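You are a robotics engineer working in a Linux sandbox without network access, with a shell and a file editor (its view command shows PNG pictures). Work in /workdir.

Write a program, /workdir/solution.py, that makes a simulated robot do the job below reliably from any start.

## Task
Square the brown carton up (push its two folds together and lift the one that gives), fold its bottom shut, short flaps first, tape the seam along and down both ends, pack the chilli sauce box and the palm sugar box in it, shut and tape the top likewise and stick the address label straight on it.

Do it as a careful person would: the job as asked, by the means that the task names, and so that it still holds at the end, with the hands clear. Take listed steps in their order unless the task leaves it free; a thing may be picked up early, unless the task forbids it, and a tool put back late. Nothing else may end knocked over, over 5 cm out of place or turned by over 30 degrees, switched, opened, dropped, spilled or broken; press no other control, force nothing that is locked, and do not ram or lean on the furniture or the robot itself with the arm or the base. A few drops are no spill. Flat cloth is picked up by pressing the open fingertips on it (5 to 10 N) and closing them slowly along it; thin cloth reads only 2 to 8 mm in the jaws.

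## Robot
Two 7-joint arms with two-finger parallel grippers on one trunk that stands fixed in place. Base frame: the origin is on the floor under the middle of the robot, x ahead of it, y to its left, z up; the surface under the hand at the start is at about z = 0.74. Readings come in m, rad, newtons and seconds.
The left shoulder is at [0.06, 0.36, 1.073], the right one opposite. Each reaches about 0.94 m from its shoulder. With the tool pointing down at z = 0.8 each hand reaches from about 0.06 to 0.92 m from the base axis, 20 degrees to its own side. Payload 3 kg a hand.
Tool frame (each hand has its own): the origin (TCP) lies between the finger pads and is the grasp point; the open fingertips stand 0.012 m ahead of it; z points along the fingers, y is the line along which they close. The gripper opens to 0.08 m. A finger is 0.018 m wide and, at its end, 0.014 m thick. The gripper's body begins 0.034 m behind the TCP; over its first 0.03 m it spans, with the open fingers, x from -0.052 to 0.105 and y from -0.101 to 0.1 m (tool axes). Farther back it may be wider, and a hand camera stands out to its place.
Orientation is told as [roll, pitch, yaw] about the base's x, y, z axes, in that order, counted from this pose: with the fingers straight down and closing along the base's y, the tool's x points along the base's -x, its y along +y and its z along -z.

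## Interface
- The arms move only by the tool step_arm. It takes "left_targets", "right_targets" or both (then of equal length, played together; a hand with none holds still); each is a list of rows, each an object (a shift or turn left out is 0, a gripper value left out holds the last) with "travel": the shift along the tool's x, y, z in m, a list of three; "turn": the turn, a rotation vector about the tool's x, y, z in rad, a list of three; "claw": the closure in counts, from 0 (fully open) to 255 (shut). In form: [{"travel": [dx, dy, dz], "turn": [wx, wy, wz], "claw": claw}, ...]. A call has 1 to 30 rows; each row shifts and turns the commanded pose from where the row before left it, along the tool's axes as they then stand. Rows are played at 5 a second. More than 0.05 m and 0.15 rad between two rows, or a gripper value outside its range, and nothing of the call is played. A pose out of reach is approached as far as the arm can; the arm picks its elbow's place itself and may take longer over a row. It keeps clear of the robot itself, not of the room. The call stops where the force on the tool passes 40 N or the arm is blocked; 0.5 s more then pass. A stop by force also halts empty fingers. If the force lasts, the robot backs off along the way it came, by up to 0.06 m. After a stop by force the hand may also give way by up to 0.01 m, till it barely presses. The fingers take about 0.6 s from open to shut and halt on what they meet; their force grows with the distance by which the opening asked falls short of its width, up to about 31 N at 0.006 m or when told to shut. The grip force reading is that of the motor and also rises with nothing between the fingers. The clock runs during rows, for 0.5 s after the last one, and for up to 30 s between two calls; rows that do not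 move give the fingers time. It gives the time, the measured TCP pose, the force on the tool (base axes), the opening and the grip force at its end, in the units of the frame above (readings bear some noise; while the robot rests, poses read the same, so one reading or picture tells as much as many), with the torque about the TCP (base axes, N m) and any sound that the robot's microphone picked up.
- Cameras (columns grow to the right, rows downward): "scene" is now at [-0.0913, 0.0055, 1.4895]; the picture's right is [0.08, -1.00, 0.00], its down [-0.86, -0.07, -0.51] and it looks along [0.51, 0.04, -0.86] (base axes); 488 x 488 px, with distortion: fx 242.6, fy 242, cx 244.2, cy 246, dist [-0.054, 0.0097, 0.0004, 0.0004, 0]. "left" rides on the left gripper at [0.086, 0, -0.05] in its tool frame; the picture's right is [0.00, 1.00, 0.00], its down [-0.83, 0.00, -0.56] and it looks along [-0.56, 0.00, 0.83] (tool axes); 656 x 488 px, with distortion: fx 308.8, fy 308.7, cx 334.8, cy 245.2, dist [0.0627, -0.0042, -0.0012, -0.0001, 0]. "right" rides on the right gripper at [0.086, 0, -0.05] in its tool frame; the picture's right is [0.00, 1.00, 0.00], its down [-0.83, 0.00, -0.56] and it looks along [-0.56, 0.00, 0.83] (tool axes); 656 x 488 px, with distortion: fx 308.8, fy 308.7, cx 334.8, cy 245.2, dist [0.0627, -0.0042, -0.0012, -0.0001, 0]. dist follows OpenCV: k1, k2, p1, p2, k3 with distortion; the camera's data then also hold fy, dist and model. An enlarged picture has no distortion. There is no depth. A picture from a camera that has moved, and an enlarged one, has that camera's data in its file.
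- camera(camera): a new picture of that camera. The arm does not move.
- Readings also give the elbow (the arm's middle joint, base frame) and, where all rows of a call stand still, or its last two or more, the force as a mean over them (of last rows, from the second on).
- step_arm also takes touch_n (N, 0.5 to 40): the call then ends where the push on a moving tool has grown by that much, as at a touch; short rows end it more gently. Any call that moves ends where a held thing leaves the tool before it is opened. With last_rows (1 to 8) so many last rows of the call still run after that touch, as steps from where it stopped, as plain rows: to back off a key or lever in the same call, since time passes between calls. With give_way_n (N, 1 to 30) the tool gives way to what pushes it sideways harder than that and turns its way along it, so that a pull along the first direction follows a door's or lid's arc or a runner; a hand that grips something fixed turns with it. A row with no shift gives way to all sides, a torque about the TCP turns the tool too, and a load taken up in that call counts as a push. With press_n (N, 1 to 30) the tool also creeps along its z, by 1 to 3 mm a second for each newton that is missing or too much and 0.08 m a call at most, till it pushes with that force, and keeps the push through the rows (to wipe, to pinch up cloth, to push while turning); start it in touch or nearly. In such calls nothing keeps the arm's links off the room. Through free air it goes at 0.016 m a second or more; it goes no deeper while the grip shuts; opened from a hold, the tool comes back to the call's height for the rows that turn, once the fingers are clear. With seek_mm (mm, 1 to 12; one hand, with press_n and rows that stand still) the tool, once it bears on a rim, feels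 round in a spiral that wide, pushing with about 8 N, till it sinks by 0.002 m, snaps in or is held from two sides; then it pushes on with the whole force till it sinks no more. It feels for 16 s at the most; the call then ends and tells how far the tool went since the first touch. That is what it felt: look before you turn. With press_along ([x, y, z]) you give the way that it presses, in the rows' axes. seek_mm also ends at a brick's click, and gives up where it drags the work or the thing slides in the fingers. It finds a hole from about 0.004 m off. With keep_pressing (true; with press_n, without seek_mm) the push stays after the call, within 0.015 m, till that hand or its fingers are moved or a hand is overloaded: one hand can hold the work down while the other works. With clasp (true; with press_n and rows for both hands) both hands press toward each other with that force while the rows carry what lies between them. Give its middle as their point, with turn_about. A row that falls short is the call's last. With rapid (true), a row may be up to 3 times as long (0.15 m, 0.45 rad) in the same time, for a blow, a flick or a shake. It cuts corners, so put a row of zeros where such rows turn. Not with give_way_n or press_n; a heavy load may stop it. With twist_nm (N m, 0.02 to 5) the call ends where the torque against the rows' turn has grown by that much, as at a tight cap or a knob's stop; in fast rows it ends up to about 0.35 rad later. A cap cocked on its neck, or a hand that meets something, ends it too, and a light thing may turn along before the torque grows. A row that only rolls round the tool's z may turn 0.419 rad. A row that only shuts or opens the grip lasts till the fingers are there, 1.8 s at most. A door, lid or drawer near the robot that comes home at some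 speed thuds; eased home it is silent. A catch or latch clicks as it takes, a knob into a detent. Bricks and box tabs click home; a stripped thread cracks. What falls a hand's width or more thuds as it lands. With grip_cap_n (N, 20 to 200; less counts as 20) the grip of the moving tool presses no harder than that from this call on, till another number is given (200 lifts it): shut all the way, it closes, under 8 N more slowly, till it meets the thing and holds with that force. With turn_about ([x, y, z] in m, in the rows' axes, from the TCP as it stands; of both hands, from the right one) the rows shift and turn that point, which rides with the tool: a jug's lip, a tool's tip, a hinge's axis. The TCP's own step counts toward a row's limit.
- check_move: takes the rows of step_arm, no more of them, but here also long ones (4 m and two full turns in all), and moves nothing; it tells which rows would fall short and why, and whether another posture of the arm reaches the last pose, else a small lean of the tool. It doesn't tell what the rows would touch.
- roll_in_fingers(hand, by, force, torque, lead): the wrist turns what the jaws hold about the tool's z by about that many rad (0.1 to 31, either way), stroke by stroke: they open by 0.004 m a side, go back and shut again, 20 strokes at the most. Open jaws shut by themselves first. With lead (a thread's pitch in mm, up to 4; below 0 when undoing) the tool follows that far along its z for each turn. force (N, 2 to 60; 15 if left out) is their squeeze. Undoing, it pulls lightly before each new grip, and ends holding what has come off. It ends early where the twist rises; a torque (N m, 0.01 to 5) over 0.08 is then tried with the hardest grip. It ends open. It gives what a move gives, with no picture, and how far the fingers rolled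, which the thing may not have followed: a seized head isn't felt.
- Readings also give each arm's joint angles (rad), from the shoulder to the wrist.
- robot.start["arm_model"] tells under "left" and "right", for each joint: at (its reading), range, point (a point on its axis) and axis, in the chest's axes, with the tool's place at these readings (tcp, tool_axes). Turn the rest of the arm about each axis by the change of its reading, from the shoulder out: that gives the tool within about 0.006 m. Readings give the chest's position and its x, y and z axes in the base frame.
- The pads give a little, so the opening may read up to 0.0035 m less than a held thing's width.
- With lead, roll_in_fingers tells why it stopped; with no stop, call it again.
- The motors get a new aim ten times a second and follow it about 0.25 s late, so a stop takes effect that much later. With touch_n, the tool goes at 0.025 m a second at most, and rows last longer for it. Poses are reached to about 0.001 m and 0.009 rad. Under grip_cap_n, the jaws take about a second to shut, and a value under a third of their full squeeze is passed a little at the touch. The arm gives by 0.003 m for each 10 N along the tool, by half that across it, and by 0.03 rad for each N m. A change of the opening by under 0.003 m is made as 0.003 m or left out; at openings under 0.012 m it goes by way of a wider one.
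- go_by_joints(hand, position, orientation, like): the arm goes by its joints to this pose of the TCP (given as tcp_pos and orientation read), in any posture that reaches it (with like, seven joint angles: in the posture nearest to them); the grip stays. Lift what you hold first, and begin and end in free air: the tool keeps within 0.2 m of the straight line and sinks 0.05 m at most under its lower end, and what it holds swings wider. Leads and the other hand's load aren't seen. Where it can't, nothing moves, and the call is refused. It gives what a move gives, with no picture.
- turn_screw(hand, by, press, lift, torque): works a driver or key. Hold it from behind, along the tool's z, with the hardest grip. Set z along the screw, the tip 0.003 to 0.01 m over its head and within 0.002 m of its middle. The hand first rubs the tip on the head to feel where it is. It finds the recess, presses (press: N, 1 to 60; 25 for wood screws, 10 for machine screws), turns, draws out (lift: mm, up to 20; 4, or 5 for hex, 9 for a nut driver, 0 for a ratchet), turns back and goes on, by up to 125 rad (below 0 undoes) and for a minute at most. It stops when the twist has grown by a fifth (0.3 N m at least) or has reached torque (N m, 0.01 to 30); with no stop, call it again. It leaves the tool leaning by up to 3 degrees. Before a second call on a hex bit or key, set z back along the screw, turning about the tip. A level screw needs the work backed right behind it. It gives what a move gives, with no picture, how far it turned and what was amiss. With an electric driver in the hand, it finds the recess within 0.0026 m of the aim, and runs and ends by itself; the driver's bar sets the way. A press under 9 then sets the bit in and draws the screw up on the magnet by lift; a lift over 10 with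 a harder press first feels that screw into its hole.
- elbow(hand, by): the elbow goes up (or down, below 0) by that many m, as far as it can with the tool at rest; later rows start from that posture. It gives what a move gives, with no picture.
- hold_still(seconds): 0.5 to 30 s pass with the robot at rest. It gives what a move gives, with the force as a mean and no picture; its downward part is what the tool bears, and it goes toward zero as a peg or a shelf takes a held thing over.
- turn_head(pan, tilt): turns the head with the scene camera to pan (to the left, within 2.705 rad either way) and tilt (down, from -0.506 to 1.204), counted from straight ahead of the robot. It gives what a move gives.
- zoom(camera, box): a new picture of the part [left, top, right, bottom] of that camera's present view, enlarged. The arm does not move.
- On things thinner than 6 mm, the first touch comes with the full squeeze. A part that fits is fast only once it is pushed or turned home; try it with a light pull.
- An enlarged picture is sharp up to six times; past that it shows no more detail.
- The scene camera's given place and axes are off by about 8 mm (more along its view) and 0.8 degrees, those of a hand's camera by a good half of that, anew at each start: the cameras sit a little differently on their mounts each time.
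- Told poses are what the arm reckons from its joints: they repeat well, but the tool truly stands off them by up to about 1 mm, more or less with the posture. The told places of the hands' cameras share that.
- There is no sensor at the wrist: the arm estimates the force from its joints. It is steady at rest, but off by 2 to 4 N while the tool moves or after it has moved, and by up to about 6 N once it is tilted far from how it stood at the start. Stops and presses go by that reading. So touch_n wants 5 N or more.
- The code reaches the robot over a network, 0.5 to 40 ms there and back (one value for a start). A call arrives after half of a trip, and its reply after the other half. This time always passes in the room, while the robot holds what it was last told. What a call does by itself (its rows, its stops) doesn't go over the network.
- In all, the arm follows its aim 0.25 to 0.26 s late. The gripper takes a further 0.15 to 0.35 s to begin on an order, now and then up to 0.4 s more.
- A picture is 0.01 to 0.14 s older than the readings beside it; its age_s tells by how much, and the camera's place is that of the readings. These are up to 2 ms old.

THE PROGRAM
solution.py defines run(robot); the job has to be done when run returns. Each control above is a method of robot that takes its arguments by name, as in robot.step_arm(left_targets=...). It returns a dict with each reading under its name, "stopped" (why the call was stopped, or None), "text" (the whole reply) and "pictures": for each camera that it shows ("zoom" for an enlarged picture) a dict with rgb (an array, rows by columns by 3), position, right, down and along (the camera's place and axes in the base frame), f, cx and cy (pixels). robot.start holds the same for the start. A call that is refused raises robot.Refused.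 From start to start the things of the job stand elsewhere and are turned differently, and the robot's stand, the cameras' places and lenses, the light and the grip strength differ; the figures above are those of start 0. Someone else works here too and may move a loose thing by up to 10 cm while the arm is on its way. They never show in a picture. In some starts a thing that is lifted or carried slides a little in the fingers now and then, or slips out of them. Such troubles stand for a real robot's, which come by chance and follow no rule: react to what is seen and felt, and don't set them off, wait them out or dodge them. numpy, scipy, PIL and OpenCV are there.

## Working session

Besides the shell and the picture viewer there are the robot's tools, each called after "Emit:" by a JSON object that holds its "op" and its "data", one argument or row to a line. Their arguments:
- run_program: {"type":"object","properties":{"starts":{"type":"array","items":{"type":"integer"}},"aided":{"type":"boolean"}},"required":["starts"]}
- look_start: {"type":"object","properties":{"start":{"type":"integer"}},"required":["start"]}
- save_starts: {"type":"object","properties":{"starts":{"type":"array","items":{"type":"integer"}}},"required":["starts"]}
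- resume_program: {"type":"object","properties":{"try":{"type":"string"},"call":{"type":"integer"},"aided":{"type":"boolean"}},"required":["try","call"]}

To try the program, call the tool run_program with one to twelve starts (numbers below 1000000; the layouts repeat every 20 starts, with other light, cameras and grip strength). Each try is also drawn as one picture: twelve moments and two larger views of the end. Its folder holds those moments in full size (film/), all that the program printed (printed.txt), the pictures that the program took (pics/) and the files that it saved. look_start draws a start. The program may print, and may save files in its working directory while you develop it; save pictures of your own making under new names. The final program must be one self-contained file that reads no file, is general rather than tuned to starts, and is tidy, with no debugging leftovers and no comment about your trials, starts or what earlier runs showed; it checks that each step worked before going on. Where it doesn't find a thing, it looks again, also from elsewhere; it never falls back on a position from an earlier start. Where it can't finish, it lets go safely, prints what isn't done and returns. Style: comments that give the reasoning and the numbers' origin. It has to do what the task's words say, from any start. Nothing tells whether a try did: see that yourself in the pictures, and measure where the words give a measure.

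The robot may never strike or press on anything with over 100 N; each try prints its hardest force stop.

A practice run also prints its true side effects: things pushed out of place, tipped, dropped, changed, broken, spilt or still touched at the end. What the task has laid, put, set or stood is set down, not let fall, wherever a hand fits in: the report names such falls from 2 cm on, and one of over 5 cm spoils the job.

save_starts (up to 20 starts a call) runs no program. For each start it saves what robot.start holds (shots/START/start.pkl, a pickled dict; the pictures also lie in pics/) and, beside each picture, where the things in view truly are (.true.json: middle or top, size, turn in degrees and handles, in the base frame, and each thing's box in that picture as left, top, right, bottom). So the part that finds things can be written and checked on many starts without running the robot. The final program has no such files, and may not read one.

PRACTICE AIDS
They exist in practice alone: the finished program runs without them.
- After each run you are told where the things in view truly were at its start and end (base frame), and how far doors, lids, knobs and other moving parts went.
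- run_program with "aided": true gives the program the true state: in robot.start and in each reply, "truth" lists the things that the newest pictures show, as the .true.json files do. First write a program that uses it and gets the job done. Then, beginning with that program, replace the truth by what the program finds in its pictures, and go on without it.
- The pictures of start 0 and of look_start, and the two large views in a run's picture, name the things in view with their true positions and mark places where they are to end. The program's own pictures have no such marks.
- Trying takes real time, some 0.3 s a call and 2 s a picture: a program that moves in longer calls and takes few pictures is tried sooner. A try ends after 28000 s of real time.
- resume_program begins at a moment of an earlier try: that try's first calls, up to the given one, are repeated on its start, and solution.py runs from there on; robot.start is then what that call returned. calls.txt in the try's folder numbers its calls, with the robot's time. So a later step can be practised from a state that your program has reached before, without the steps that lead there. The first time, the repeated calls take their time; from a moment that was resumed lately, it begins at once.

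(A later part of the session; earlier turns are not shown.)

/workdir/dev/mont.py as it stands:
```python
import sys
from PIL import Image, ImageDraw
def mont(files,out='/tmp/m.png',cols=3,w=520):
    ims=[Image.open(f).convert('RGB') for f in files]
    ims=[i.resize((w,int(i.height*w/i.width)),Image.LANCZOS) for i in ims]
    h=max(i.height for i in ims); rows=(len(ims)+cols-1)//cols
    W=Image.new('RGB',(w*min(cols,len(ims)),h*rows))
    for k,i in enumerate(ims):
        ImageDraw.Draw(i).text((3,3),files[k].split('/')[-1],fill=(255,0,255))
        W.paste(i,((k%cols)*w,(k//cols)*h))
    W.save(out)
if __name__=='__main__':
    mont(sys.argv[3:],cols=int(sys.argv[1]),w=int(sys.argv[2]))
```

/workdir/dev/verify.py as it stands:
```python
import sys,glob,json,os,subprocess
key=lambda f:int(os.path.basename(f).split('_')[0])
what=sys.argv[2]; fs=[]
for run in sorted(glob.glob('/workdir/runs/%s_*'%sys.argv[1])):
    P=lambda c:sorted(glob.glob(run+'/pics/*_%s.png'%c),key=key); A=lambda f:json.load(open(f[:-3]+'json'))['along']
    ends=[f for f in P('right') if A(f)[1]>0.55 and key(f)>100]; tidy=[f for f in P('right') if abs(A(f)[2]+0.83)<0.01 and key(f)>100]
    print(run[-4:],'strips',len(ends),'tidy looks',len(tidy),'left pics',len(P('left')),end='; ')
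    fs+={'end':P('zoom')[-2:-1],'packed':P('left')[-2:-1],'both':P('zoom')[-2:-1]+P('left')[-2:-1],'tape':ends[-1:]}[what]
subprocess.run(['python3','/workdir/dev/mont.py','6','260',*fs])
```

View /tmp/m.png

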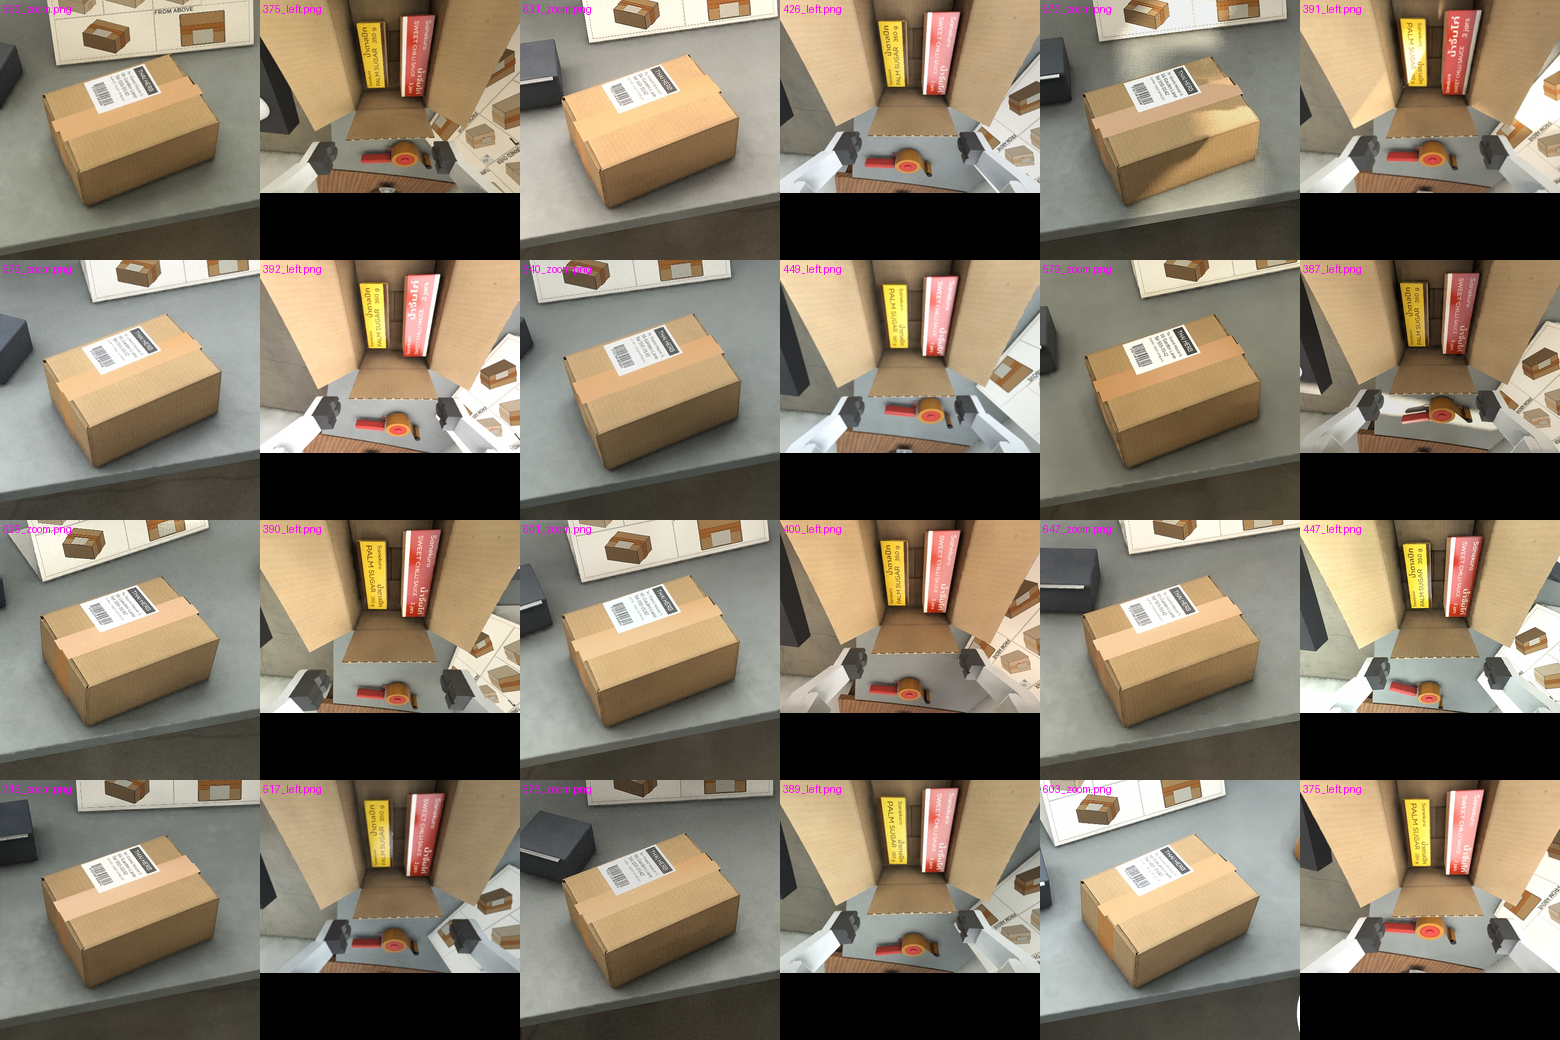

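```bash
cd /workdir/dev; rm -f /tmp/m.png; python3 verify.py 135 tape; echo; for r in /workdir/runs/135_*; do echo "== $r"; cat $r/printed.txt | tail -5; done
```

```text
1200 strips 4 tidy looks 0 left pics 12; 1204 strips 5 tidy looks 1 left pics 14; 1205 strips 4 tidy looks 0 left pics 14; 1206 strips 4 tidy looks 0 left pics 14; 1207 strips 4 tidy looks 0 left pics 15; 1208 strips 4 tidy looks 0 left pics 14; 1211 strips 5 tidy looks 1 left pics 14; 1213 strips 4 tidy looks 0 left pics 15; 1214 strips 5 tidy looks 2 left pics 14; 1215 strips 5 tidy looks 4 left pics 20; 1216 strips 4 tidy looks 0 left pics 14; 1219 strips 4 tidy looks 0 left pics 12; 
== /workdir/runs/135_start1200
The carton is packed, taped and labelled.
== /workdir/runs/135_start1204
The carton is packed, taped and labelled.
== /workdir/runs/135_start1205
The carton is packed, taped and labelled.
== /workdir/runs/135_start1206
The carton is packed, taped and labelled.
== /workdir/runs/135_start1207
The carton is packed, taped and labelled.
== /workdir/runs/135_start1208
The carton is packed, taped and labelled.
== /workdir/runs/135_start1211
The carton is packed, taped and labelled.
== /workdir/runs/135_start1213
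The carton is packed, taped and labelled.
== /workdir/runs/135_start1214
The carton is packed, taped and labelled.
== /workdir/runs/135_start1215
The carton is packed, taped and labelled.
== /workdir/runs/135_start1216
The carton is packed, taped and labelled.
== /workdir/runs/135_start1219
The carton is packed, taped and labelled.
```

View /tmp/m.png

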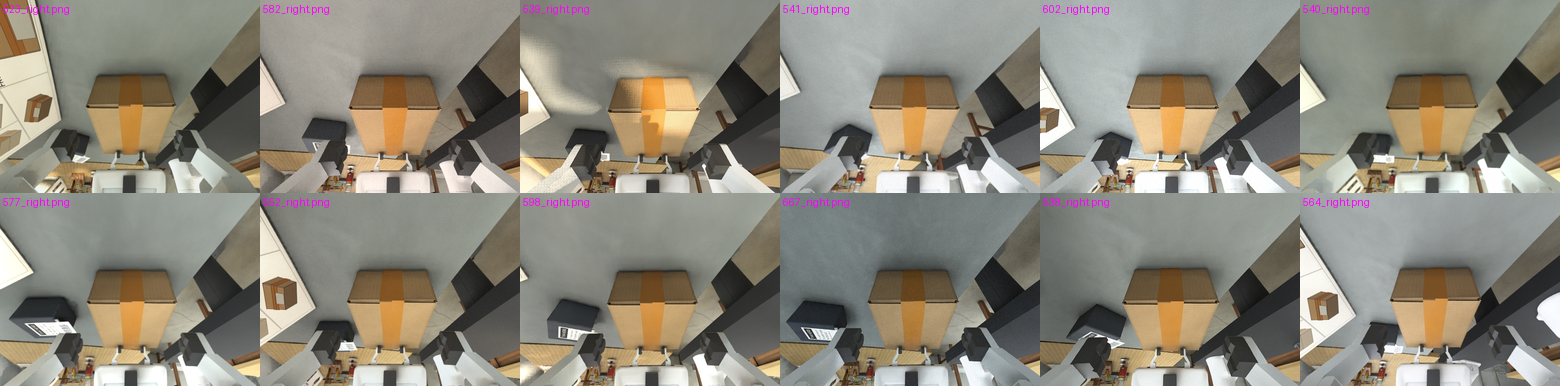

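Emit:
{"op": "run_program", "data": {
  "starts": [1301,1302,1303,1309,1310,1312,1317,1318,1326,1327,1335,1344]
}}

```text
start 1301: the program ran to its end; ended at 928 s after 518 calls; force stops 0; side effects: none; picture: runs/136_start1301/film.png
truly, at the start (base frame, m): brown carton middle [0.568, -0.043, 0.742], turned -82.0 degrees; chilli sauce box middle [0.486, 0.154, 0.775], turned 1.0 degrees; brown carton inside top [0.524, -0.049, 0.828], turned -82.0 degrees; palm sugar box middle [0.529, 0.325, 0.765], turned 56.0 degrees; address label middle [0.673, 0.227, 0.815], turned -98.0 degrees; label feeder middle [0.699, 0.223, 0.777], turned -98.0 degrees; brown carton left bottom flap middle [0.474, -0.02, 0.749], turned to 0.0 degrees (shut 90.0, open 0.0); brown carton front bottom flap middle [0.476, -0.056, 0.742], turned to 0.0 degrees (shut 90.0, open 0.0); brown carton left wall middle [0.564, -0.008, 0.749], turned to 2.0 degrees (shut 90.0, open 0.0); brown carton back bottom flap middle [0.499, -0.224, 0.752], turned to 0.0 degrees (shut 90.0, open 0.0); brown carton back wall middle [0.592, -0.211, 0.752], turned to 178.0 degrees (shut 90.0, open 0.0); brown carton left top flap middle [0.653, 0.005, 0.749], turned to 0.0 degrees (shut 90.0, open 0.0); brown carton front top flap middle [0.661, -0.029, 0.742], turned to 0.0 degrees (shut 90.0, open 0.0); brown carton back top flap middle [0.685, -0.198, 0.752], turned to 0.0 degrees (shut 90.0, open 0.0)
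truly, at the end (base frame, m): brown carton middle [0.588, -0.057, 0.792], turned -76.0 degrees; address label middle [0.55, -0.072, 0.845], turned -165.0 degrees; brown carton left top flap middle [0.485, -0.002, 0.839], turned to 89.7 degrees (shut 90.0, open 0.0); brown carton left wall middle [0.474, 0.039, 0.792], turned to 89.3 degrees (shut 90.0, open 0.0); label feeder middle [0.699, 0.223, 0.777], turned -98.0 degrees
truly, parts that move: brown carton left bottom flap turns from 90 (shut) to 0 (open) degrees: 0 at the start, 0 to 90.4 on the way, 89.7 at the end; brown carton front bottom flap turns from 90 (shut) to 0 (open) degrees: 0 at the start, -2 to 90 on the way, 90 at the end; brown carton left wall turns from 90 (shut) to 0 (open) degrees: 2 at the start, 2 to 135 on the way, 89.3 at the end; brown carton back bottom flap turns from 90 (shut) to 0 (open) degrees: 0 at the start, -85.2 to 90.1 on the way, 90 at the end; brown carton back wall turns from 90 (shut) to 0 (open) degrees: 178 at the start, 45 to 178 on the way, 90.7 at the end; brown carton left top flap turns from 90 (shut) to 0 (open) degrees: 0 at the start, 0 to 90.4 on the way, 89.7 at the end; brown carton front top flap turns from 90 (shut) to 0 (open) degrees: 0 at the start, -89.5 to 90.1 on the way, 90 at the end; brown carton back top flap turns from 90 (shut) to 0 (open) degrees: 0 at the start, -87.5 to 90.1 on the way, 89.9 at the end
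The carton is packed, taped and labelled.

start 1302: the program ran to its end; ended at 1111 s after 594 calls; force stops 0; side effects: none; picture: runs/136_start1302/film.png
truly, at the start (base frame, m): brown carton middle [0.577, -0.103, 0.742], turned -88.0 degrees; chilli sauce box middle [0.614, 0.185, 0.775], turned -94.0 degrees; brown carton inside top [0.533, -0.105, 0.828], turned -88.0 degrees; palm sugar box middle [0.521, 0.249, 0.765], turned -85.0 degrees; address label middle [0.79, 0.13, 0.815], turned -110.0 degrees; brown carton back bottom flap middle [0.49, -0.276, 0.752], turned to 0.0 degrees (shut 90.0, open 0.0); brown carton back wall middle [0.583, -0.273, 0.752], turned to 178.0 degrees (shut 90.0, open 0.0); brown carton front bottom flap middle [0.484, -0.106, 0.742], turned to 0.0 degrees (shut 90.0, open 0.0); brown carton left bottom flap middle [0.486, -0.071, 0.749], turned to 0.0 degrees (shut 90.0, open 0.0); brown carton left wall middle [0.576, -0.068, 0.749], turned to 2.0 degrees (shut 90.0, open 0.0); brown carton back top flap middle [0.677, -0.27, 0.752], turned to 0.0 degrees (shut 90.0, open 0.0); brown carton front top flap middle [0.671, -0.1, 0.742], turned to 0.0 degrees (shut 90.0, open 0.0); brown carton left top flap middle [0.666, -0.065, 0.749], turned to 0.0 degrees (shut 90.0, open 0.0); label feeder middle [0.815, 0.122, 0.777], turned -110.0 degrees; red tape gun middle [0.678, -0.517, 0.769], turned 12.0 degrees
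truly, at the end (base frame, m): brown carton middle [0.678, -0.057, 0.792], turned -77.0 degrees; address label middle [0.638, -0.075, 0.845], turned -167.0 degrees
truly, parts that move: brown carton back bottom flap turns from 90 (shut) to 0 (open) degrees: 0 at the start, -86.6 to 90.1 on the way, 90 at the end; brown carton back wall turns from 90 (shut) to 0 (open) degrees: 178 at the start, 45 to 178 on the way, 92.3 at the end; brown carton front bottom flap turns from 90 (shut) to 0 (open) degrees: 0 at the start, -2.8 to 90 on the way, 90 at the end; brown carton left bottom flap turns from 90 (shut) to 0 (open) degrees: 0 at the start, 0 to 89.8 on the way, 89.7 at the end; brown carton left wall turns from 90 (shut) to 0 (open) degrees: 2 at the start, 2 to 135 on the way, 87.7 at the end; brown carton back top flap turns from 90 (shut) to 0 (open) degrees: 0 at the start, -87.7 to 90.1 on the way, 89.9 at the end; brown carton front top flap turns from 90 (shut) to 0 (open) degrees: 0 at the start, -89 to 90 on the way, 89.9 at the end; brown carton left top flap turns from 90 (shut) to 0 (open) degrees: 0 at the start, 0 to 89.8 on the way, 89.7 at the end
The carton is packed, taped and labelled.

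start 1303: the program ran to its end; ended at 1006 s after 538 calls; force stops 0; side effects: none; picture: runs/136_start1303/film.png
truly, at the start (base frame, m): brown carton middle [0.605, -0.145, 0.742], turned -90.0 degrees; chilli sauce box middle [0.534, 0.062, 0.775], turned 26.0 degrees; brown carton inside top [0.56, -0.145, 0.828], turned -90.0 degrees; palm sugar box middle [0.547, 0.264, 0.765], turned -136.0 degrees; address label middle [0.725, 0.105, 0.815], turned -90.0 degrees; brown carton back wall middle [0.605, -0.315, 0.752], turned to 178.0 degrees (shut 90.0, open 0.0); brown carton back top flap middle [0.699, -0.315, 0.752], turned to 0.0 degrees (shut 90.0, open 0.0); brown carton back bottom flap middle [0.511, -0.315, 0.752], turned to 0.0 degrees (shut 90.0, open 0.0); brown carton left wall middle [0.605, -0.11, 0.749], turned to 2.0 degrees (shut 90.0, open 0.0); brown carton front top flap middle [0.699, -0.145, 0.742], turned to 0.0 degrees (shut 90.0, open 0.0); brown carton left top flap middle [0.695, -0.11, 0.749], turned to 0.0 degrees (shut 90.0, open 0.0); brown carton front bottom flap middle [0.511, -0.145, 0.742], turned to 0.0 degrees (shut 90.0, open 0.0); brown carton left bottom flap middle [0.515, -0.11, 0.749], turned to 0.0 degrees (shut 90.0, open 0.0); label feeder middle [0.751, 0.105, 0.777], turned -90.0 degrees; leaflet middle [0.964, -0.23, 0.873], turned -90.0 degrees; red tape gun middle [0.624, -0.571, 0.769], turned 10.0 degrees
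truly, at the end (base frame, m): brown carton middle [0.64, -0.075, 0.792], turned -74.0 degrees; address label middle [0.602, -0.09, 0.845], turned -164.0 degrees; red tape gun middle [0.632, -0.571, 0.769], turned 9.0 degrees
truly, parts that move: brown carton back wall turns from 90 (shut) to 0 (open) degrees: 178 at the start, 45 to 178 on the way, 90.1 at the end; brown carton back top flap turns from 90 (shut) to 0 (open) degrees: 0 at the start, -88.8 to 89.9 on the way, 89.7 at the end; brown carton back bottom flap turns from 90 (shut) to 0 (open) degrees: 0 at the start, -89.1 to 90 on the way, 90 at the end; brown carton left wall turns from 90 (shut) to 0 (open) degrees: 2 at the start, 2 to 135 on the way, 89.9 at the end; brown carton front top flap turns from 90 (shut) to 0 (open) degrees: 0 at the start, -88.1 to 89.8 on the way, 89.8 at the end; brown carton left top flap turns from 90 (shut) to 0 (open) degrees: 0 at the start, 0 to 89.7 on the way, 89.7 at the end; brown carton front bottom flap turns from 90 (shut) to 0 (open) degrees: 0 at the start, -2.2 to 90 on the way, 90 at the end; brown carton left bottom flap turns from 90 (shut) to 0 (open) degrees: 0 at the start, 0 to 90.3 on the way, 89.7 at the end
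The carton is packed, taped and labelled.

start 1309: the program ran to its end; ended at 1033 s after 557 calls; force stops 0; side effects: none; picture: runs/136_start1309/film.png
truly, at the start (base frame, m): brown carton middle [0.555, -0.145, 0.742], turned -90.0 degrees; chilli sauce box middle [0.461, 0.068, 0.775], turned -9.0 degrees; brown carton inside top [0.51, -0.145, 0.828], turned -90.0 degrees; palm sugar box middle [0.463, 0.253, 0.765], turned -133.0 degrees; address label middle [0.675, 0.105, 0.815], turned -90.0 degrees; brown carton back wall middle [0.555, -0.315, 0.752], turned to 178.0 degrees (shut 90.0, open 0.0); brown carton left wall middle [0.555, -0.11, 0.749], turned to 2.0 degrees (shut 90.0, open 0.0); brown carton front bottom flap middle [0.461, -0.145, 0.742], turned to 0.0 degrees (shut 90.0, open 0.0); brown carton back bottom flap middle [0.461, -0.315, 0.752], turned to 0.0 degrees (shut 90.0, open 0.0); brown carton left bottom flap middle [0.465, -0.11, 0.749], turned to 0.0 degrees (shut 90.0, open 0.0); brown carton front top flap middle [0.649, -0.145, 0.742], turned to 0.0 degrees (shut 90.0, open 0.0); brown carton back top flap middle [0.649, -0.315, 0.752], turned to 0.0 degrees (shut 90.0, open 0.0); brown carton left top flap middle [0.645, -0.11, 0.749], turned to 0.0 degrees (shut 90.0, open 0.0); label feeder middle [0.701, 0.105, 0.777], turned -90.0 degrees; leaflet middle [0.914, -0.23, 0.873], turned -90.0 degrees; jar lid middle [0.615, 0.57, 0.755], turned -90.0 degrees
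truly, at the end (base frame, m): brown carton middle [0.59, -0.077, 0.792], turned -77.0 degrees; address label middle [0.553, -0.095, 0.845], turned -166.0 degrees; red tape gun middle [0.578, -0.571, 0.769], turned 9.0 degrees; brown carton left wall middle [0.478, 0.02, 0.792], turned to 89.1 degrees (shut 90.0, open 0.0); brown carton left top flap middle [0.488, -0.022, 0.839], turned to 89.7 degrees (shut 90.0, open 0.0)
truly, parts that move: brown carton back wall turns from 90 (shut) to 0 (open) degrees: 178 at the start, 45 to 178 on the way, 90.9 at the end; brown carton left wall turns from 90 (shut) to 0 (open) degrees: 2 at the start, 2 to 135 on the way, 89.1 at the end; brown carton front bottom flap turns from 90 (shut) to 0 (open) degrees: 0 at the start, -2.6 to 90 on the way, 90 at the end; brown carton back bottom flap turns from 90 (shut) to 0 (open) degrees: 0 at the start, -88.6 to 90 on the way, 90 at the end; brown carton left bottom flap turns from 90 (shut) to 0 (open) degrees: 0 at the start, 0 to 89.7 on the way, 89.7 at the end; brown carton front top flap turns from 90 (shut) to 0 (open) degrees: 0 at the start, -89.2 to 90.2 on the way, 89.9 at the end; brown carton back top flap turns from 90 (shut) to 0 (open) degrees: 0 at the start, -87.1 to 90.2 on the way, 89.9 at the end; brown carton left top flap turns from 90 (shut) to 0 (open) degrees: 0 at the start, 0 to 89.9 on the way, 89.7 at the end
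The carton is packed, taped and labelled.

start 1310: the program ran to its end; ended at 1044 s after 560 calls; force stops 0; side effects: none; picture: runs/136_start1310/film.png
truly, at the start (base frame, m): brown carton middle [0.605, -0.245, 0.742], turned -90.0 degrees; chilli sauce box middle [0.55, -0.04, 0.775], turned 2.0 degrees; brown carton inside top [0.56, -0.245, 0.828], turned -90.0 degrees; palm sugar box middle [0.616, 0.131, 0.765], turned -1.0 degrees; address label middle [0.725, 0.005, 0.815], turned -90.0 degrees; brown carton front bottom flap middle [0.511, -0.245, 0.742], turned to 0.0 degrees (shut 90.0, open 0.0); brown carton left bottom flap middle [0.515, -0.21, 0.749], turned to 0.0 degrees (shut 90.0, open 0.0); brown carton back bottom flap middle [0.511, -0.415, 0.752], turned to 0.0 degrees (shut 90.0, open 0.0); brown carton left wall middle [0.605, -0.21, 0.749], turned to 2.0 degrees (shut 90.0, open 0.0); brown carton back wall middle [0.605, -0.415, 0.752], turned to 178.0 degrees (shut 90.0, open 0.0); label feeder middle [0.751, 0.005, 0.777], turned -90.0 degrees; brown carton left top flap middle [0.695, -0.21, 0.749], turned to 0.0 degrees (shut 90.0, open 0.0); brown carton front top flap middle [0.699, -0.245, 0.742], turned to 0.0 degrees (shut 90.0, open 0.0); brown carton back top flap middle [0.699, -0.415, 0.752], turned to 0.0 degrees (shut 90.0, open 0.0)
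truly, at the end (base frame, m): brown carton middle [0.636, -0.172, 0.792], turned -72.0 degrees; address label middle [0.6, -0.193, 0.845], turned -162.0 degrees; brown carton right top flap middle [0.577, -0.276, 0.839], turned to 89.7 degrees (shut 90.0, open 0.0); brown carton right wall middle [0.591, -0.317, 0.792], turned to 88.4 degrees (shut 90.0, open 0.0); brown carton back top flap middle [0.513, -0.216, 0.843], turned to 89.8 degrees (shut 90.0, open 0.0); red tape gun middle [0.627, -0.673, 0.769], turned 9.0 degrees
truly, parts that move: brown carton front bottom flap turns from 90 (shut) to 0 (open) degrees: 0 at the start, -1.8 to 90.1 on the way, 90 at the end; brown carton left bottom flap turns from 90 (shut) to 0 (open) degrees: 0 at the start, 0 to 89.9 on the way, 89.7 at the end; brown carton back bottom flap turns from 90 (shut) to 0 (open) degrees: 0 at the start, -89.1 to 90.1 on the way, 90 at the end; brown carton left wall turns from 90 (shut) to 0 (open) degrees: 2 at the start, 2 to 135 on the way, 88.4 at the end; brown carton back wall turns from 90 (shut) to 0 (open) degrees: 178 at the start, 45 to 178 on the way, 91.6 at the end; brown carton left top flap turns from 90 (shut) to 0 (open) degrees: 0 at the start, 0 to 90 on the way, 89.7 at the end; brown carton front top flap turns from 90 (shut) to 0 (open) degrees: 0 at the start, -87.9 to 90 on the way, 89.9 at the end; brown carton back top flap turns from 90 (shut) to 0 (open) degrees: 0 at the start, -88.6 to 90 on the way, 89.8 at the end
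The carton is packed, taped and labelled.

start 1312: the program ran to its end; ended at 1167 s after 627 calls; force stops 0; side effects: none; picture: runs/136_start1312/film.png
truly, at the start (base frame, m): chilli sauce box middle [0.461, -0.003, 0.775], turned 173.0 degrees; brown carton inside top [0.409, -0.202, 0.828], turned -97.0 degrees; palm sugar box middle [0.5, 0.156, 0.765], turned -67.0 degrees; address label middle [0.642, 0.071, 0.815], turned -115.0 degrees; label feeder middle [0.665, 0.06, 0.777], turned -115.0 degrees; brown carton back top flap middle [0.528, -0.387, 0.752], turned to 0.0 degrees (shut 90.0, open 0.0); brown carton back wall middle [0.434, -0.376, 0.752], turned to 178.0 degrees (shut 90.0, open 0.0); brown carton front top flap middle [0.547, -0.218, 0.742], turned to 0.0 degrees (shut 90.0, open 0.0); brown carton left top flap middle [0.547, -0.183, 0.749], turned to 0.0 degrees (shut 90.0, open 0.0); brown carton left wall middle [0.458, -0.172, 0.749], turned to 2.0 degrees (shut 90.0, open 0.0); brown carton back bottom flap middle [0.341, -0.365, 0.752], turned to 0.0 degrees (shut 90.0, open 0.0); brown carton front bottom flap middle [0.361, -0.197, 0.742], turned to 0.0 degrees (shut 90.0, open 0.0); brown carton left bottom flap middle [0.368, -0.162, 0.749], turned to 0.0 degrees (shut 90.0, open 0.0); red tape gun middle [0.569, -0.565, 0.769], turned 7.0 degrees
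truly, at the end (base frame, m): brown carton middle [0.535, -0.06, 0.792], turned -71.0 degrees; address label middle [0.497, -0.079, 0.845], turned -161.0 degrees; red tape gun middle [0.572, -0.566, 0.769], turned 6.0 degrees; jar lid middle [0.565, 0.52, 0.755], turned -90.0 degrees; brown carton left top flap middle [0.429, -0.014, 0.839], turned to 89.7 degrees (shut 90.0, open 0.0); brown carton left wall middle [0.415, 0.027, 0.792], turned to 88.8 degrees (shut 90.0, open 0.0)
truly, parts that move: brown carton back top flap turns from 90 (shut) to 0 (open) degrees: 0 at the start, -90.6 to 90.2 on the way, 89.9 at the end; brown carton back wall turns from 90 (shut) to 0 (open) degrees: 178 at the start, 45 to 178 on the way, 91.2 at the end; brown carton front top flap turns from 90 (shut) to 0 (open) degrees: 0 at the start, -88.3 to 90 on the way, 90 at the end; brown carton left top flap turns from 90 (shut) to 0 (open) degrees: 0 at the start, 0 to 89.9 on the way, 89.7 at the end; brown carton left wall turns from 90 (shut) to 0 (open) degrees: 2 at the start, 2 to 135 on the way, 88.8 at the end; brown carton back bottom flap turns from 90 (shut) to 0 (open) degrees: 0 at the start, -87 to 90 on the way, 90 at the end; brown carton front bottom flap turns from 90 (shut) to 0 (open) degrees: 0 at the start, -1.9 to 90 on the way, 90 at the end; brown carton left bottom flap turns from 90 (shut) to 0 (open) degrees: 0 at the start, 0 to 90.4 on the way, 89.7 at the end
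The carton is packed, taped and labelled.

start 1317: the program ran to its end; ended at 995 s after 528 calls; force stops 0; side effects: none; picture: runs/136_start1317/film.png
truly, at the start (base frame, m): brown carton middle [0.567, -0.235, 0.742], turned -76.0 degrees; chilli sauce box middle [0.446, 0.065, 0.775], turned 100.0 degrees; brown carton inside top [0.524, -0.245, 0.828], turned -76.0 degrees; palm sugar box middle [0.64, 0.182, 0.765], turned 26.0 degrees; address label middle [0.64, 0.007, 0.815], turned -73.0 degrees; brown carton left bottom flap middle [0.472, -0.222, 0.749], turned to 0.0 degrees (shut 90.0, open 0.0); brown carton front bottom flap middle [0.476, -0.257, 0.742], turned to 0.0 degrees (shut 90.0, open 0.0); brown carton left wall middle [0.559, -0.201, 0.749], turned to 2.0 degrees (shut 90.0, open 0.0); brown carton back bottom flap middle [0.516, -0.422, 0.752], turned to 0.0 degrees (shut 90.0, open 0.0); brown carton back wall middle [0.607, -0.4, 0.752], turned to 178.0 degrees (shut 90.0, open 0.0); brown carton left top flap middle [0.646, -0.179, 0.749], turned to 0.0 degrees (shut 90.0, open 0.0); brown carton front top flap middle [0.658, -0.213, 0.742], turned to 0.0 degrees (shut 90.0, open 0.0); label feeder middle [0.665, 0.015, 0.777], turned -73.0 degrees; brown carton back top flap middle [0.699, -0.378, 0.752], turned to 0.0 degrees (shut 90.0, open 0.0)
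truly, at the end (base frame, m): brown carton middle [0.584, -0.208, 0.792], turned -70.0 degrees; address label middle [0.543, -0.224, 0.845], turned -159.0 degrees; brown carton right top flap middle [0.529, -0.312, 0.839], turned to 89.7 degrees (shut 90.0, open 0.0); brown carton right wall middle [0.544, -0.353, 0.792], turned to 89.7 degrees (shut 90.0, open 0.0); brown carton back top flap middle [0.461, -0.253, 0.843], turned to 89.9 degrees (shut 90.0, open 0.0); red tape gun middle [0.579, -0.647, 0.769], turned -9.0 degrees; brown carton back wall middle [0.421, -0.268, 0.792], turned to 90.3 degrees (shut 90.0, open 0.0); brown carton front top flap middle [0.543, -0.223, 0.843], turned to 90.0 degrees (shut 90.0, open 0.0); jar lid middle [0.615, 0.47, 0.755], turned -90.0 degrees
truly, parts that move: brown carton left bottom flap turns from 90 (shut) to 0 (open) degrees: 0 at the start, 0 to 90 on the way, 89.7 at the end; brown carton front bottom flap turns from 90 (shut) to 0 (open) degrees: 0 at the start, -1.6 to 90.3 on the way, 90 at the end; brown carton left wall turns from 90 (shut) to 0 (open) degrees: 2 at the start, 2 to 134.9 on the way, 89.7 at the end; brown carton back bottom flap turns from 90 (shut) to 0 (open) degrees: 0 at the start, -88.1 to 90.3 on the way, 90 at the end; brown carton back wall turns from 90 (shut) to 0 (open) degrees: 178 at the start, 45.2 to 178 on the way, 90.3 at the end; brown carton left top flap turns from 90 (shut) to 0 (open) degrees: 0 at the start, 0 to 90 on the way, 89.7 at the end; brown carton front top flap turns from 90 (shut) to 0 (open) degrees: 0 at the start, -87.4 to 90.3 on the way, 90 at the end; brown carton back top flap turns from 90 (shut) to 0 (open) degrees: 0 at the start, -90.1 to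 90.3 on the way, 89.9 at the end
The carton is packed, taped and labelled.

start 1318: the program ran to its end; ended at 991 s after 526 calls; force stops 0; side effects: none; picture: runs/136_start1318/film.png
truly, at the start (base frame, m): brown carton middle [0.559, -0.166, 0.742], turned -118.0 degrees; chilli sauce box middle [0.46, 0.091, 0.775], turned -13.0 degrees; brown carton inside top [0.52, -0.145, 0.828], turned -118.0 degrees; palm sugar box middle [0.57, 0.27, 0.765], turned -123.0 degrees; address label middle [0.625, 0.056, 0.815], turned -83.0 degrees; brown carton back wall middle [0.478, -0.315, 0.752], turned to 178.0 degrees (shut 90.0, open 0.0); brown carton left wall middle [0.576, -0.135, 0.749], turned to 2.0 degrees (shut 90.0, open 0.0); brown carton back top flap middle [0.561, -0.36, 0.752], turned to 0.0 degrees (shut 90.0, open 0.0); brown carton front top flap middle [0.641, -0.211, 0.742], turned to 0.0 degrees (shut 90.0, open 0.0); brown carton left top flap middle [0.655, -0.178, 0.749], turned to 0.0 degrees (shut 90.0, open 0.0); brown carton back bottom flap middle [0.396, -0.271, 0.752], turned to 0.0 degrees (shut 90.0, open 0.0); brown carton front bottom flap middle [0.476, -0.121, 0.742], turned to 0.0 degrees (shut 90.0, open 0.0); brown carton left bottom flap middle [0.497, -0.092, 0.749], turned to 0.0 degrees (shut 90.0, open 0.0); label feeder middle [0.651, 0.059, 0.777], turned -83.0 degrees; leaflet middle [0.867, -0.207, 0.873], turned -80.0 degrees; red tape gun middle [0.621, -0.539, 0.769], turned 3.0 degrees
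truly, at the end (base frame, m): brown carton middle [0.541, -0.147, 0.792], turned -76.0 degrees; address label middle [0.5, -0.157, 0.845], turned -166.0 degrees; brown carton right top flap middle [0.475, -0.245, 0.839], turned to 89.7 degrees (shut 90.0, open 0.0); brown carton right wall middle [0.485, -0.287, 0.792], turned to 89.1 degrees (shut 90.0, open 0.0); red tape gun middle [0.63, -0.539, 0.769], turned 2.0 degrees
truly, parts that move: brown carton back wall turns from 90 (shut) to 0 (open) degrees: 178 at the start, 45 to 178 on the way, 90.9 at the end; brown carton left wall turns from 90 (shut) to 0 (open) degrees: 2 at the start, 2 to 135 on the way, 89.1 at the end; brown carton back top flap turns from 90 (shut) to 0 (open) degrees: 0 at the start, -88 to 90.1 on the way, 89.8 at the end; brown carton front top flap turns from 90 (shut) to 0 (open) degrees: 0 at the start, -89.3 to 90 on the way, 90 at the end; brown carton left top flap turns from 90 (shut) to 0 (open) degrees: 0 at the start, 0 to 90.2 on the way, 89.7 at the end; brown carton back bottom flap turns from 90 (shut) to 0 (open) degrees: 0 at the start, -87 to 90 on the way, 90 at the end; brown carton front bottom flap turns from 90 (shut) to 0 (open) degrees: 0 at the start, -2 to 90 on the way, 90 at the end; brown carton left bottom flap turns from 90 (shut) to 0 (open) degrees: 0 at the start, 0 to 89.7 on the way, 89.7 at the end
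The carton is packed, taped and labelled.

start 1326: the program ran to its end; ended at 1048 s after 565 calls; force stops 0; side effects: none; picture: runs/136_start1326/film.png
truly, at the start (base frame, m): brown carton middle [0.711, -0.214, 0.742], turned -113.0 degrees; chilli sauce box middle [0.718, -0.005, 0.775], turned -163.0 degrees; brown carton inside top [0.67, -0.197, 0.828], turned -113.0 degrees; palm sugar box middle [0.581, 0.215, 0.765], turned 112.0 degrees; address label middle [0.756, 0.176, 0.815], turned -122.0 degrees; label feeder middle [0.778, 0.162, 0.777], turned -122.0 degrees; brown carton back bottom flap middle [0.558, -0.333, 0.752], turned to 0.0 degrees (shut 90.0, open 0.0); brown carton back wall middle [0.644, -0.37, 0.752], turned to 178.0 degrees (shut 90.0, open 0.0); brown carton front bottom flap middle [0.625, -0.177, 0.742], turned to 0.0 degrees (shut 90.0, open 0.0); brown carton left bottom flap middle [0.642, -0.146, 0.749], turned to 0.0 degrees (shut 90.0, open 0.0); brown carton left wall middle [0.725, -0.182, 0.749], turned to 2.0 degrees (shut 90.0, open 0.0); brown carton back top flap middle [0.73, -0.407, 0.752], turned to 0.0 degrees (shut 90.0, open 0.0); brown carton front top flap middle [0.797, -0.251, 0.742], turned to 0.0 degrees (shut 90.0, open 0.0); brown carton left top flap middle [0.808, -0.218, 0.749], turned to 0.0 degrees (shut 90.0, open 0.0)
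truly, at the end (base frame, m): brown carton middle [0.684, -0.061, 0.792], turned -71.0 degrees; address label middle [0.644, -0.076, 0.845], turned -161.0 degrees
truly, parts that move: brown carton back bottom flap turns from 90 (shut) to 0 (open) degrees: 0 at the start, -86.2 to 90 on the way, 90 at the end; brown carton back wall turns from 90 (shut) to 0 (open) degrees: 178 at the start, 45 to 178 on the way, 90.9 at the end; brown carton front bottom flap turns from 90 (shut) to 0 (open) degrees: 0 at the start, -2.3 to 90 on the way, 90 at the end; brown carton left bottom flap turns from 90 (shut) to 0 (open) degrees: 0 at the start, 0 to 89.7 on the way, 89.7 at the end; brown carton left wall turns from 90 (shut) to 0 (open) degrees: 2 at the start, 2 to 135 on the way, 89.1 at the end; brown carton back top flap turns from 90 (shut) to 0 (open) degrees: 0 at the start, -87.2 to 90 on the way, 89.9 at the end; brown carton front top flap turns from 90 (shut) to 0 (open) degrees: 0 at the start, -89.2 to 90 on the way, 89.9 at the end; brown carton left top flap turns from 90 (shut) to 0 (open) degrees: 0 at the start, 0 to 90 on the way, 89.7 at the end
The carton is packed, taped and labelled.

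start 1327: the program ran to its end; ended at 1323 s after 722 calls; force stops 0; side effects: none; picture: runs/136_start1327/film.png
truly, at the start (base frame, m): brown carton middle [0.541, -0.046, 0.742], turned -89.0 degrees; chilli sauce box middle [0.477, 0.157, 0.775], turned -4.0 degrees; brown carton inside top [0.496, -0.046, 0.828], turned -89.0 degrees; palm sugar box middle [0.494, 0.284, 0.765], turned 49.0 degrees; address label middle [0.669, 0.27, 0.815], turned -125.0 degrees; brown carton back wall middle [0.543, -0.216, 0.752], turned to 178.0 degrees (shut 90.0, open 0.0); brown carton left wall middle [0.54, -0.011, 0.749], turned to 2.0 degrees (shut 90.0, open 0.0); brown carton front top flap middle [0.634, -0.044, 0.742], turned to 0.0 degrees (shut 90.0, open 0.0); brown carton back top flap middle [0.637, -0.214, 0.752], turned to 0.0 degrees (shut 90.0, open 0.0); brown carton left top flap middle [0.63, -0.009, 0.749], turned to 0.0 degrees (shut 90.0, open 0.0); brown carton front bottom flap middle [0.447, -0.047, 0.742], turned to 0.0 degrees (shut 90.0, open 0.0); brown carton back bottom flap middle [0.449, -0.217, 0.752], turned to 0.0 degrees (shut 90.0, open 0.0); brown carton left bottom flap middle [0.45, -0.012, 0.749], turned to 0.0 degrees (shut 90.0, open 0.0); label feeder middle [0.691, 0.255, 0.777], turned -125.0 degrees; leaflet middle [0.917, -0.047, 0.873], turned -90.0 degrees; red tape gun middle [0.648, -0.433, 0.769], turned 4.0 degrees
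truly, at the end (base frame, m): brown carton middle [0.587, -0.017, 0.792], turned -75.0 degrees; address label middle [0.548, -0.032, 0.845], turned -165.0 degrees; brown carton left top flap middle [0.483, 0.036, 0.839], turned to 89.7 degrees (shut 90.0, open 0.0); brown carton left wall middle [0.472, 0.078, 0.792], turned to 89.8 degrees (shut 90.0, open 0.0); label feeder middle [0.691, 0.255, 0.777], turned -125.0 degrees; red tape gun middle [0.654, -0.435, 0.769], turned 3.0 degrees
truly, parts that move: brown carton back wall turns from 90 (shut) to 0 (open) degrees: 178 at the start, 45 to 178 on the way, 90.2 at the end; brown carton left wall turns from 90 (shut) to 0 (open) degrees: 2 at the start, 2 to 135 on the way, 89.8 at the end; brown carton front top flap turns from 90 (shut) to 0 (open) degrees: 0 at the start, -91.8 to 90 on the way, 90 at the end; brown carton back top flap turns from 90 (shut) to 0 (open) degrees: 0 at the start, -88.1 to 90.1 on the way, 89.9 at the end; brown carton left top flap turns from 90 (shut) to 0 (open) degrees: 0 at the start, 0 to 90.6 on the way, 89.7 at the end; brown carton front bottom flap turns from 90 (shut) to 0 (open) degrees: 0 at the start, -2.2 to 90 on the way, 90 at the end; brown carton back bottom flap turns from 90 (shut) to 0 (open) degrees: 0 at the start, -85.6 to 90 on the way, 90 at the end; brown carton left bottom flap turns from 90 (shut) to 0 (open) degrees: 0 at the start, 0 to 89.8 on the way, 89.7 at the end
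The carton is packed, taped and labelled.

start 1335: the program ran to its end; ended at 946 s after 520 calls; force stops 1, the hardest at 40 N; side effects: none; picture: runs/136_start1335/film.png
truly, at the start (base frame, m): brown carton middle [0.562, -0.206, 0.742], turned -79.0 degrees; chilli sauce box middle [0.552, 0.006, 0.775], turned 30.0 degrees; brown carton inside top [0.518, -0.215, 0.828], turned -79.0 degrees; palm sugar box middle [0.58, 0.244, 0.765], turned -138.0 degrees; address label middle [0.791, 0.052, 0.815], turned -90.0 degrees; brown carton back bottom flap middle [0.504, -0.391, 0.752], turned to 0.0 degrees (shut 90.0, open 0.0); brown carton back wall middle [0.596, -0.373, 0.752], turned to 178.0 degrees (shut 90.0, open 0.0); brown carton front bottom flap middle [0.47, -0.225, 0.742], turned to 0.0 degrees (shut 90.0, open 0.0); brown carton left bottom flap middle [0.467, -0.189, 0.749], turned to 0.0 degrees (shut 90.0, open 0.0); brown carton back top flap middle [0.688, -0.354, 0.752], turned to 0.0 degrees (shut 90.0, open 0.0); brown carton left wall middle [0.555, -0.172, 0.749], turned to 2.0 degrees (shut 90.0, open 0.0); brown carton front top flap middle [0.654, -0.188, 0.742], turned to 0.0 degrees (shut 90.0, open 0.0); brown carton left top flap middle [0.643, -0.154, 0.749], turned to 0.0 degrees (shut 90.0, open 0.0); red tape gun middle [0.636, -0.573, 0.769], turned 13.0 degrees; label feeder middle [0.817, 0.052, 0.777], turned -90.0 degrees
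truly, at the end (base frame, m): brown carton middle [0.639, -0.131, 0.792], turned -78.0 degrees; address label middle [0.798, 0.051, 0.815], turned -91.0 degrees; red tape gun middle [0.64, -0.574, 0.769], turned 12.0 degrees; brown carton right top flap middle [0.569, -0.228, 0.839], turned to 89.7 degrees (shut 90.0, open 0.0); brown carton right wall middle [0.579, -0.27, 0.792], turned to 88.2 degrees (shut 90.0, open 0.0)
truly, parts that move: brown carton back bottom flap turns from 90 (shut) to 0 (open) degrees: 0 at the start, -88.4 to 90 on the way, 90 at the end; brown carton back wall turns from 90 (shut) to 0 (open) degrees: 178 at the start, 45 to 178 on the way, 91.9 at the end; brown carton front bottom flap turns from 90 (shut) to 0 (open) degrees: 0 at the start, -1.7 to 90 on the way, 90 at the end; brown carton left bottom flap turns from 90 (shut) to 0 (open) degrees: 0 at the start, 0 to 89.7 on the way, 89.7 at the end; brown carton back top flap turns from 90 (shut) to 0 (open) degrees: 0 at the start, -88.5 to 90 on the way, 90 at the end; brown carton left wall turns from 90 (shut) to 0 (open) degrees: 2 at the start, 2 to 135 on the way, 88.2 at the end; brown carton front top flap turns from 90 (shut) to 0 (open) degrees: 0 at the start, -89.3 to 90 on the way, 90 at the end; brown carton left top flap turns from 90 (shut) to 0 (open) degrees: 0 at the start, 0 to 89.8 on the way, 89.7 at the end
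Stopped, since stopped in row 1 (left hand): the force on the tool passed its limit at 40 N (the readings are from after the stop); the commanded pose is now the measured one.  Not done: stick the label on.

start 1344: the program ran to its end; ended at 1006 s after 544 calls; force stops 1, the hardest at 40 N; side effects: none; picture: runs/136_start1344/film.png
truly, at the start (base frame, m): brown carton middle [0.605, -0.145, 0.742], turned -90.0 degrees; chilli sauce box middle [0.504, 0.037, 0.775], turned -7.0 degrees; brown carton inside top [0.56, -0.145, 0.828], turned -90.0 degrees; palm sugar box middle [0.49, 0.192, 0.765], turned -154.0 degrees; address label middle [0.725, 0.105, 0.815], turned -90.0 degrees; brown carton back bottom flap middle [0.511, -0.315, 0.752], turned to 0.0 degrees (shut 90.0, open 0.0); label feeder middle [0.751, 0.105, 0.777], turned -90.0 degrees; brown carton back wall middle [0.605, -0.315, 0.752], turned to 178.0 degrees (shut 90.0, open 0.0); brown carton front bottom flap middle [0.511, -0.145, 0.742], turned to 0.0 degrees (shut 90.0, open 0.0); brown carton left bottom flap middle [0.515, -0.11, 0.749], turned to 0.0 degrees (shut 90.0, open 0.0); brown carton back top flap middle [0.699, -0.315, 0.752], turned to 0.0 degrees (shut 90.0, open 0.0); brown carton left wall middle [0.605, -0.11, 0.749], turned to 2.0 degrees (shut 90.0, open 0.0); brown carton front top flap middle [0.699, -0.145, 0.742], turned to 0.0 degrees (shut 90.0, open 0.0); brown carton left top flap middle [0.695, -0.11, 0.749], turned to 0.0 degrees (shut 90.0, open 0.0); red tape gun middle [0.624, -0.571, 0.769], turned 10.0 degrees
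truly, at the end (base frame, m): brown carton middle [0.638, -0.077, 0.792], turned -77.0 degrees; address label middle [0.599, -0.093, 0.845], turned -167.0 degrees; red tape gun middle [0.629, -0.571, 0.769], turned 9.0 degrees
truly, parts that move: brown carton back bottom flap turns from 90 (shut) to 0 (open) degrees: 0 at the start, -89.2 to 90 on the way, 90 at the end; brown carton back wall turns from 90 (shut) to 0 (open) degrees: 178 at the start, 45 to 178 on the way, 91.1 at the end; brown carton front bottom flap turns from 90 (shut) to 0 (open) degrees: 0 at the start, -1.9 to 90 on the way, 90 at the end; brown carton left bottom flap turns from 90 (shut) to 0 (open) degrees: 0 at the start, 0 to 89.8 on the way, 89.7 at the end; brown carton back top flap turns from 90 (shut) to 0 (open) degrees: 0 at the start, -86.6 to 90 on the way, 89.8 at the end; brown carton left wall turns from 90 (shut) to 0 (open) degrees: 2 at the start, 2 to 135 on the way, 88.9 at the end; brown carton front top flap turns from 90 (shut) to 0 (open) degrees: 0 at the start, -88.4 to 90 on the way, 89.9 at the end; brown carton left top flap turns from 90 (shut) to 0 (open) degrees: 0 at the start, 0 to 90 on the way, 89.7 at the end
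The carton is packed, taped and labelled.
```

```bash
cd /workdir/runs/136_start1335; tail -22 calls.txt | cut -c1-330; ls pics | sort -n | tail -12; cd /workdir/dev; ls; grep -n "label" /workdir/solution.py | head -80
```

```text
499 907.2 s step_arm
500 908.7 s step_arm
501 911.0 s step_arm
502 912.3 s step_arm
503 913.4 s step_arm
504 916.3 s step_arm
505 918.5 s go_by_joints
506 921.2 s step_arm
507 924.2 s go_by_joints
508 924.2 s zoom
509 924.2 s zoom
510 927.5 s step_arm
511 927.5 s camera
512 931.3 s go_by_joints
513 933.0 s step_arm
514 936.1 s step_arm
515 937.2 s step_arm
516 938.0 s step_arm
517 940.0 s step_arm
518 943.0 s step_arm
519 945.2 s go_by_joints
520 945.9 s step_arm
543_right.json
543_right.png
548_zoom.json
548_zoom.png
549_zoom.json
549_zoom.png
560_zoom.json
560_zoom.png
561_zoom.json
561_zoom.png
563_left.json
563_left.png
all.sh
base.py
boxes.py
boxset.py
carton.py
clr.py
core.py
dbg.py
dropfit.py
dry.py
e1.py
e2.py
e3.py
ed.py
edges.pkl
edgeset.py
eyes.py
findset.py
flaps.py
gripfit.py
gripset.py
gun.py
gunset.py
ikset.py
job.py
kin.py
label.py
labset.py
layouts.pkl
lib.py
locset.py
margins.py
mk.sh
mont.py
old
parkset.py
plan.py
res.py
rollset.py
rooms.py
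shapes.py
sight.py
sq.py
sq17.py
sweep.py
sweep2.py
tapeset.py
tapeset2.py
tiltset.py
tr.sh
truth.py
verify.py
vis.py
wallset.py
wayset.py
works.pkl
wrap.py
xdrop.py
xfar.py
xnose.py
1:"""Set up a flat carton, pack two boxes in it, tape it shut and label it.
565:# The feeder is told in its label's place.
596:# What the left hand and its camera sweep before the label, in the label's place.
1488:# ---------------------------------------------------------------- label
1489:# The label lies on the feeder at z = 0.815 and stands 24 mm out over its front.
1493:def label_hand(place, x, z, pitch, *closure):
1499:def take_label(arms, eyes, label):
1501:    place = eyes.approach("left", label, lambda place: eyes.look_down("left", place.origin, place.yaw, 0.98))
1502:    arms.swing("left", label_hand(place, -0.12, 0.93, 45), LABEL_POSTURE)
1503:    arms.go("left", label_hand(place, -0.075, 0.83, 45, claw(0.036)), step=0.02)
1504:    arms.go("left", [label_hand(place, x, z, 45) for x, z in ((-0.06, 0.815), (-0.039, 0.815), (-0.034, 0.827))], step=0.005)
1508:    arms.go("left", [label_hand(place, *point) for point in
1512:def lay_label(arms, spot, top):
1513:    """Set the hanging end on the carton and draw the hand back and down, so that the label rolls out over `spot`."""
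1514:    arms.go("left", [label_hand(spot, -0.05, 1.0, 20), label_hand(spot, 0.002, top + 0.09, 35)], step=0.02)
1515:    arms.go("left", [label_hand(spot, x, top + z, 35) for x, z in
1525:    arms.go("left", [label_hand(spot, -0.05, top + 0.025, 35), label_hand(spot, -0.08, top + 0.04, 35)], step=0.005)
1529:def press_label(arms, spot, top):
1538:def label_slant(eyes, spot, top):
1539:    """How many degrees the label on the carton lies askew; None if it is not there."""
1553:        self.label = Thing("address label", [LABEL], range(-60, 61, 5))
1554:        self.feeder = Thing("label feeder", [FEEDER], ())
1556:        self.chilli.beside, self.sugar.beside = [self.sugar, self.feeder, self.label], [self.chilli, self.feeder, self.label]
1569:                ("stick the label on", self.stick_label)]
1588:            self.gun_home, self.feeder.place = eyes.find(self.gun), eyes.find(self.label)
1721:    def stick_label(self):
1723:        room = placed(eyes.find(self.label), LABEL_ROOM)
1732:                if fit([eyes.close_up(LABEL, self.label.place)], LABEL, self.label.place)[1] > 0.6:
1733:                    take_label(arms, eyes, self.label)
1736:                    arms.swing("left", label_hand(spot, -0.12, 1.05, 20), LABEL_POSTURE)
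1737:                lay_label(arms, spot, top)
1738:                press_label(arms, spot, top)
1740:            slant = label_slant(eyes, self.carton.moved(0.045, 0).turned(-90), top)
1743:                    raise Trouble(f"the label lies {slant:.0f} degrees askew")
1745:        raise Trouble("the label does not come onto the carton")
1764:    print("The carton is packed, taped and labelled.")
```

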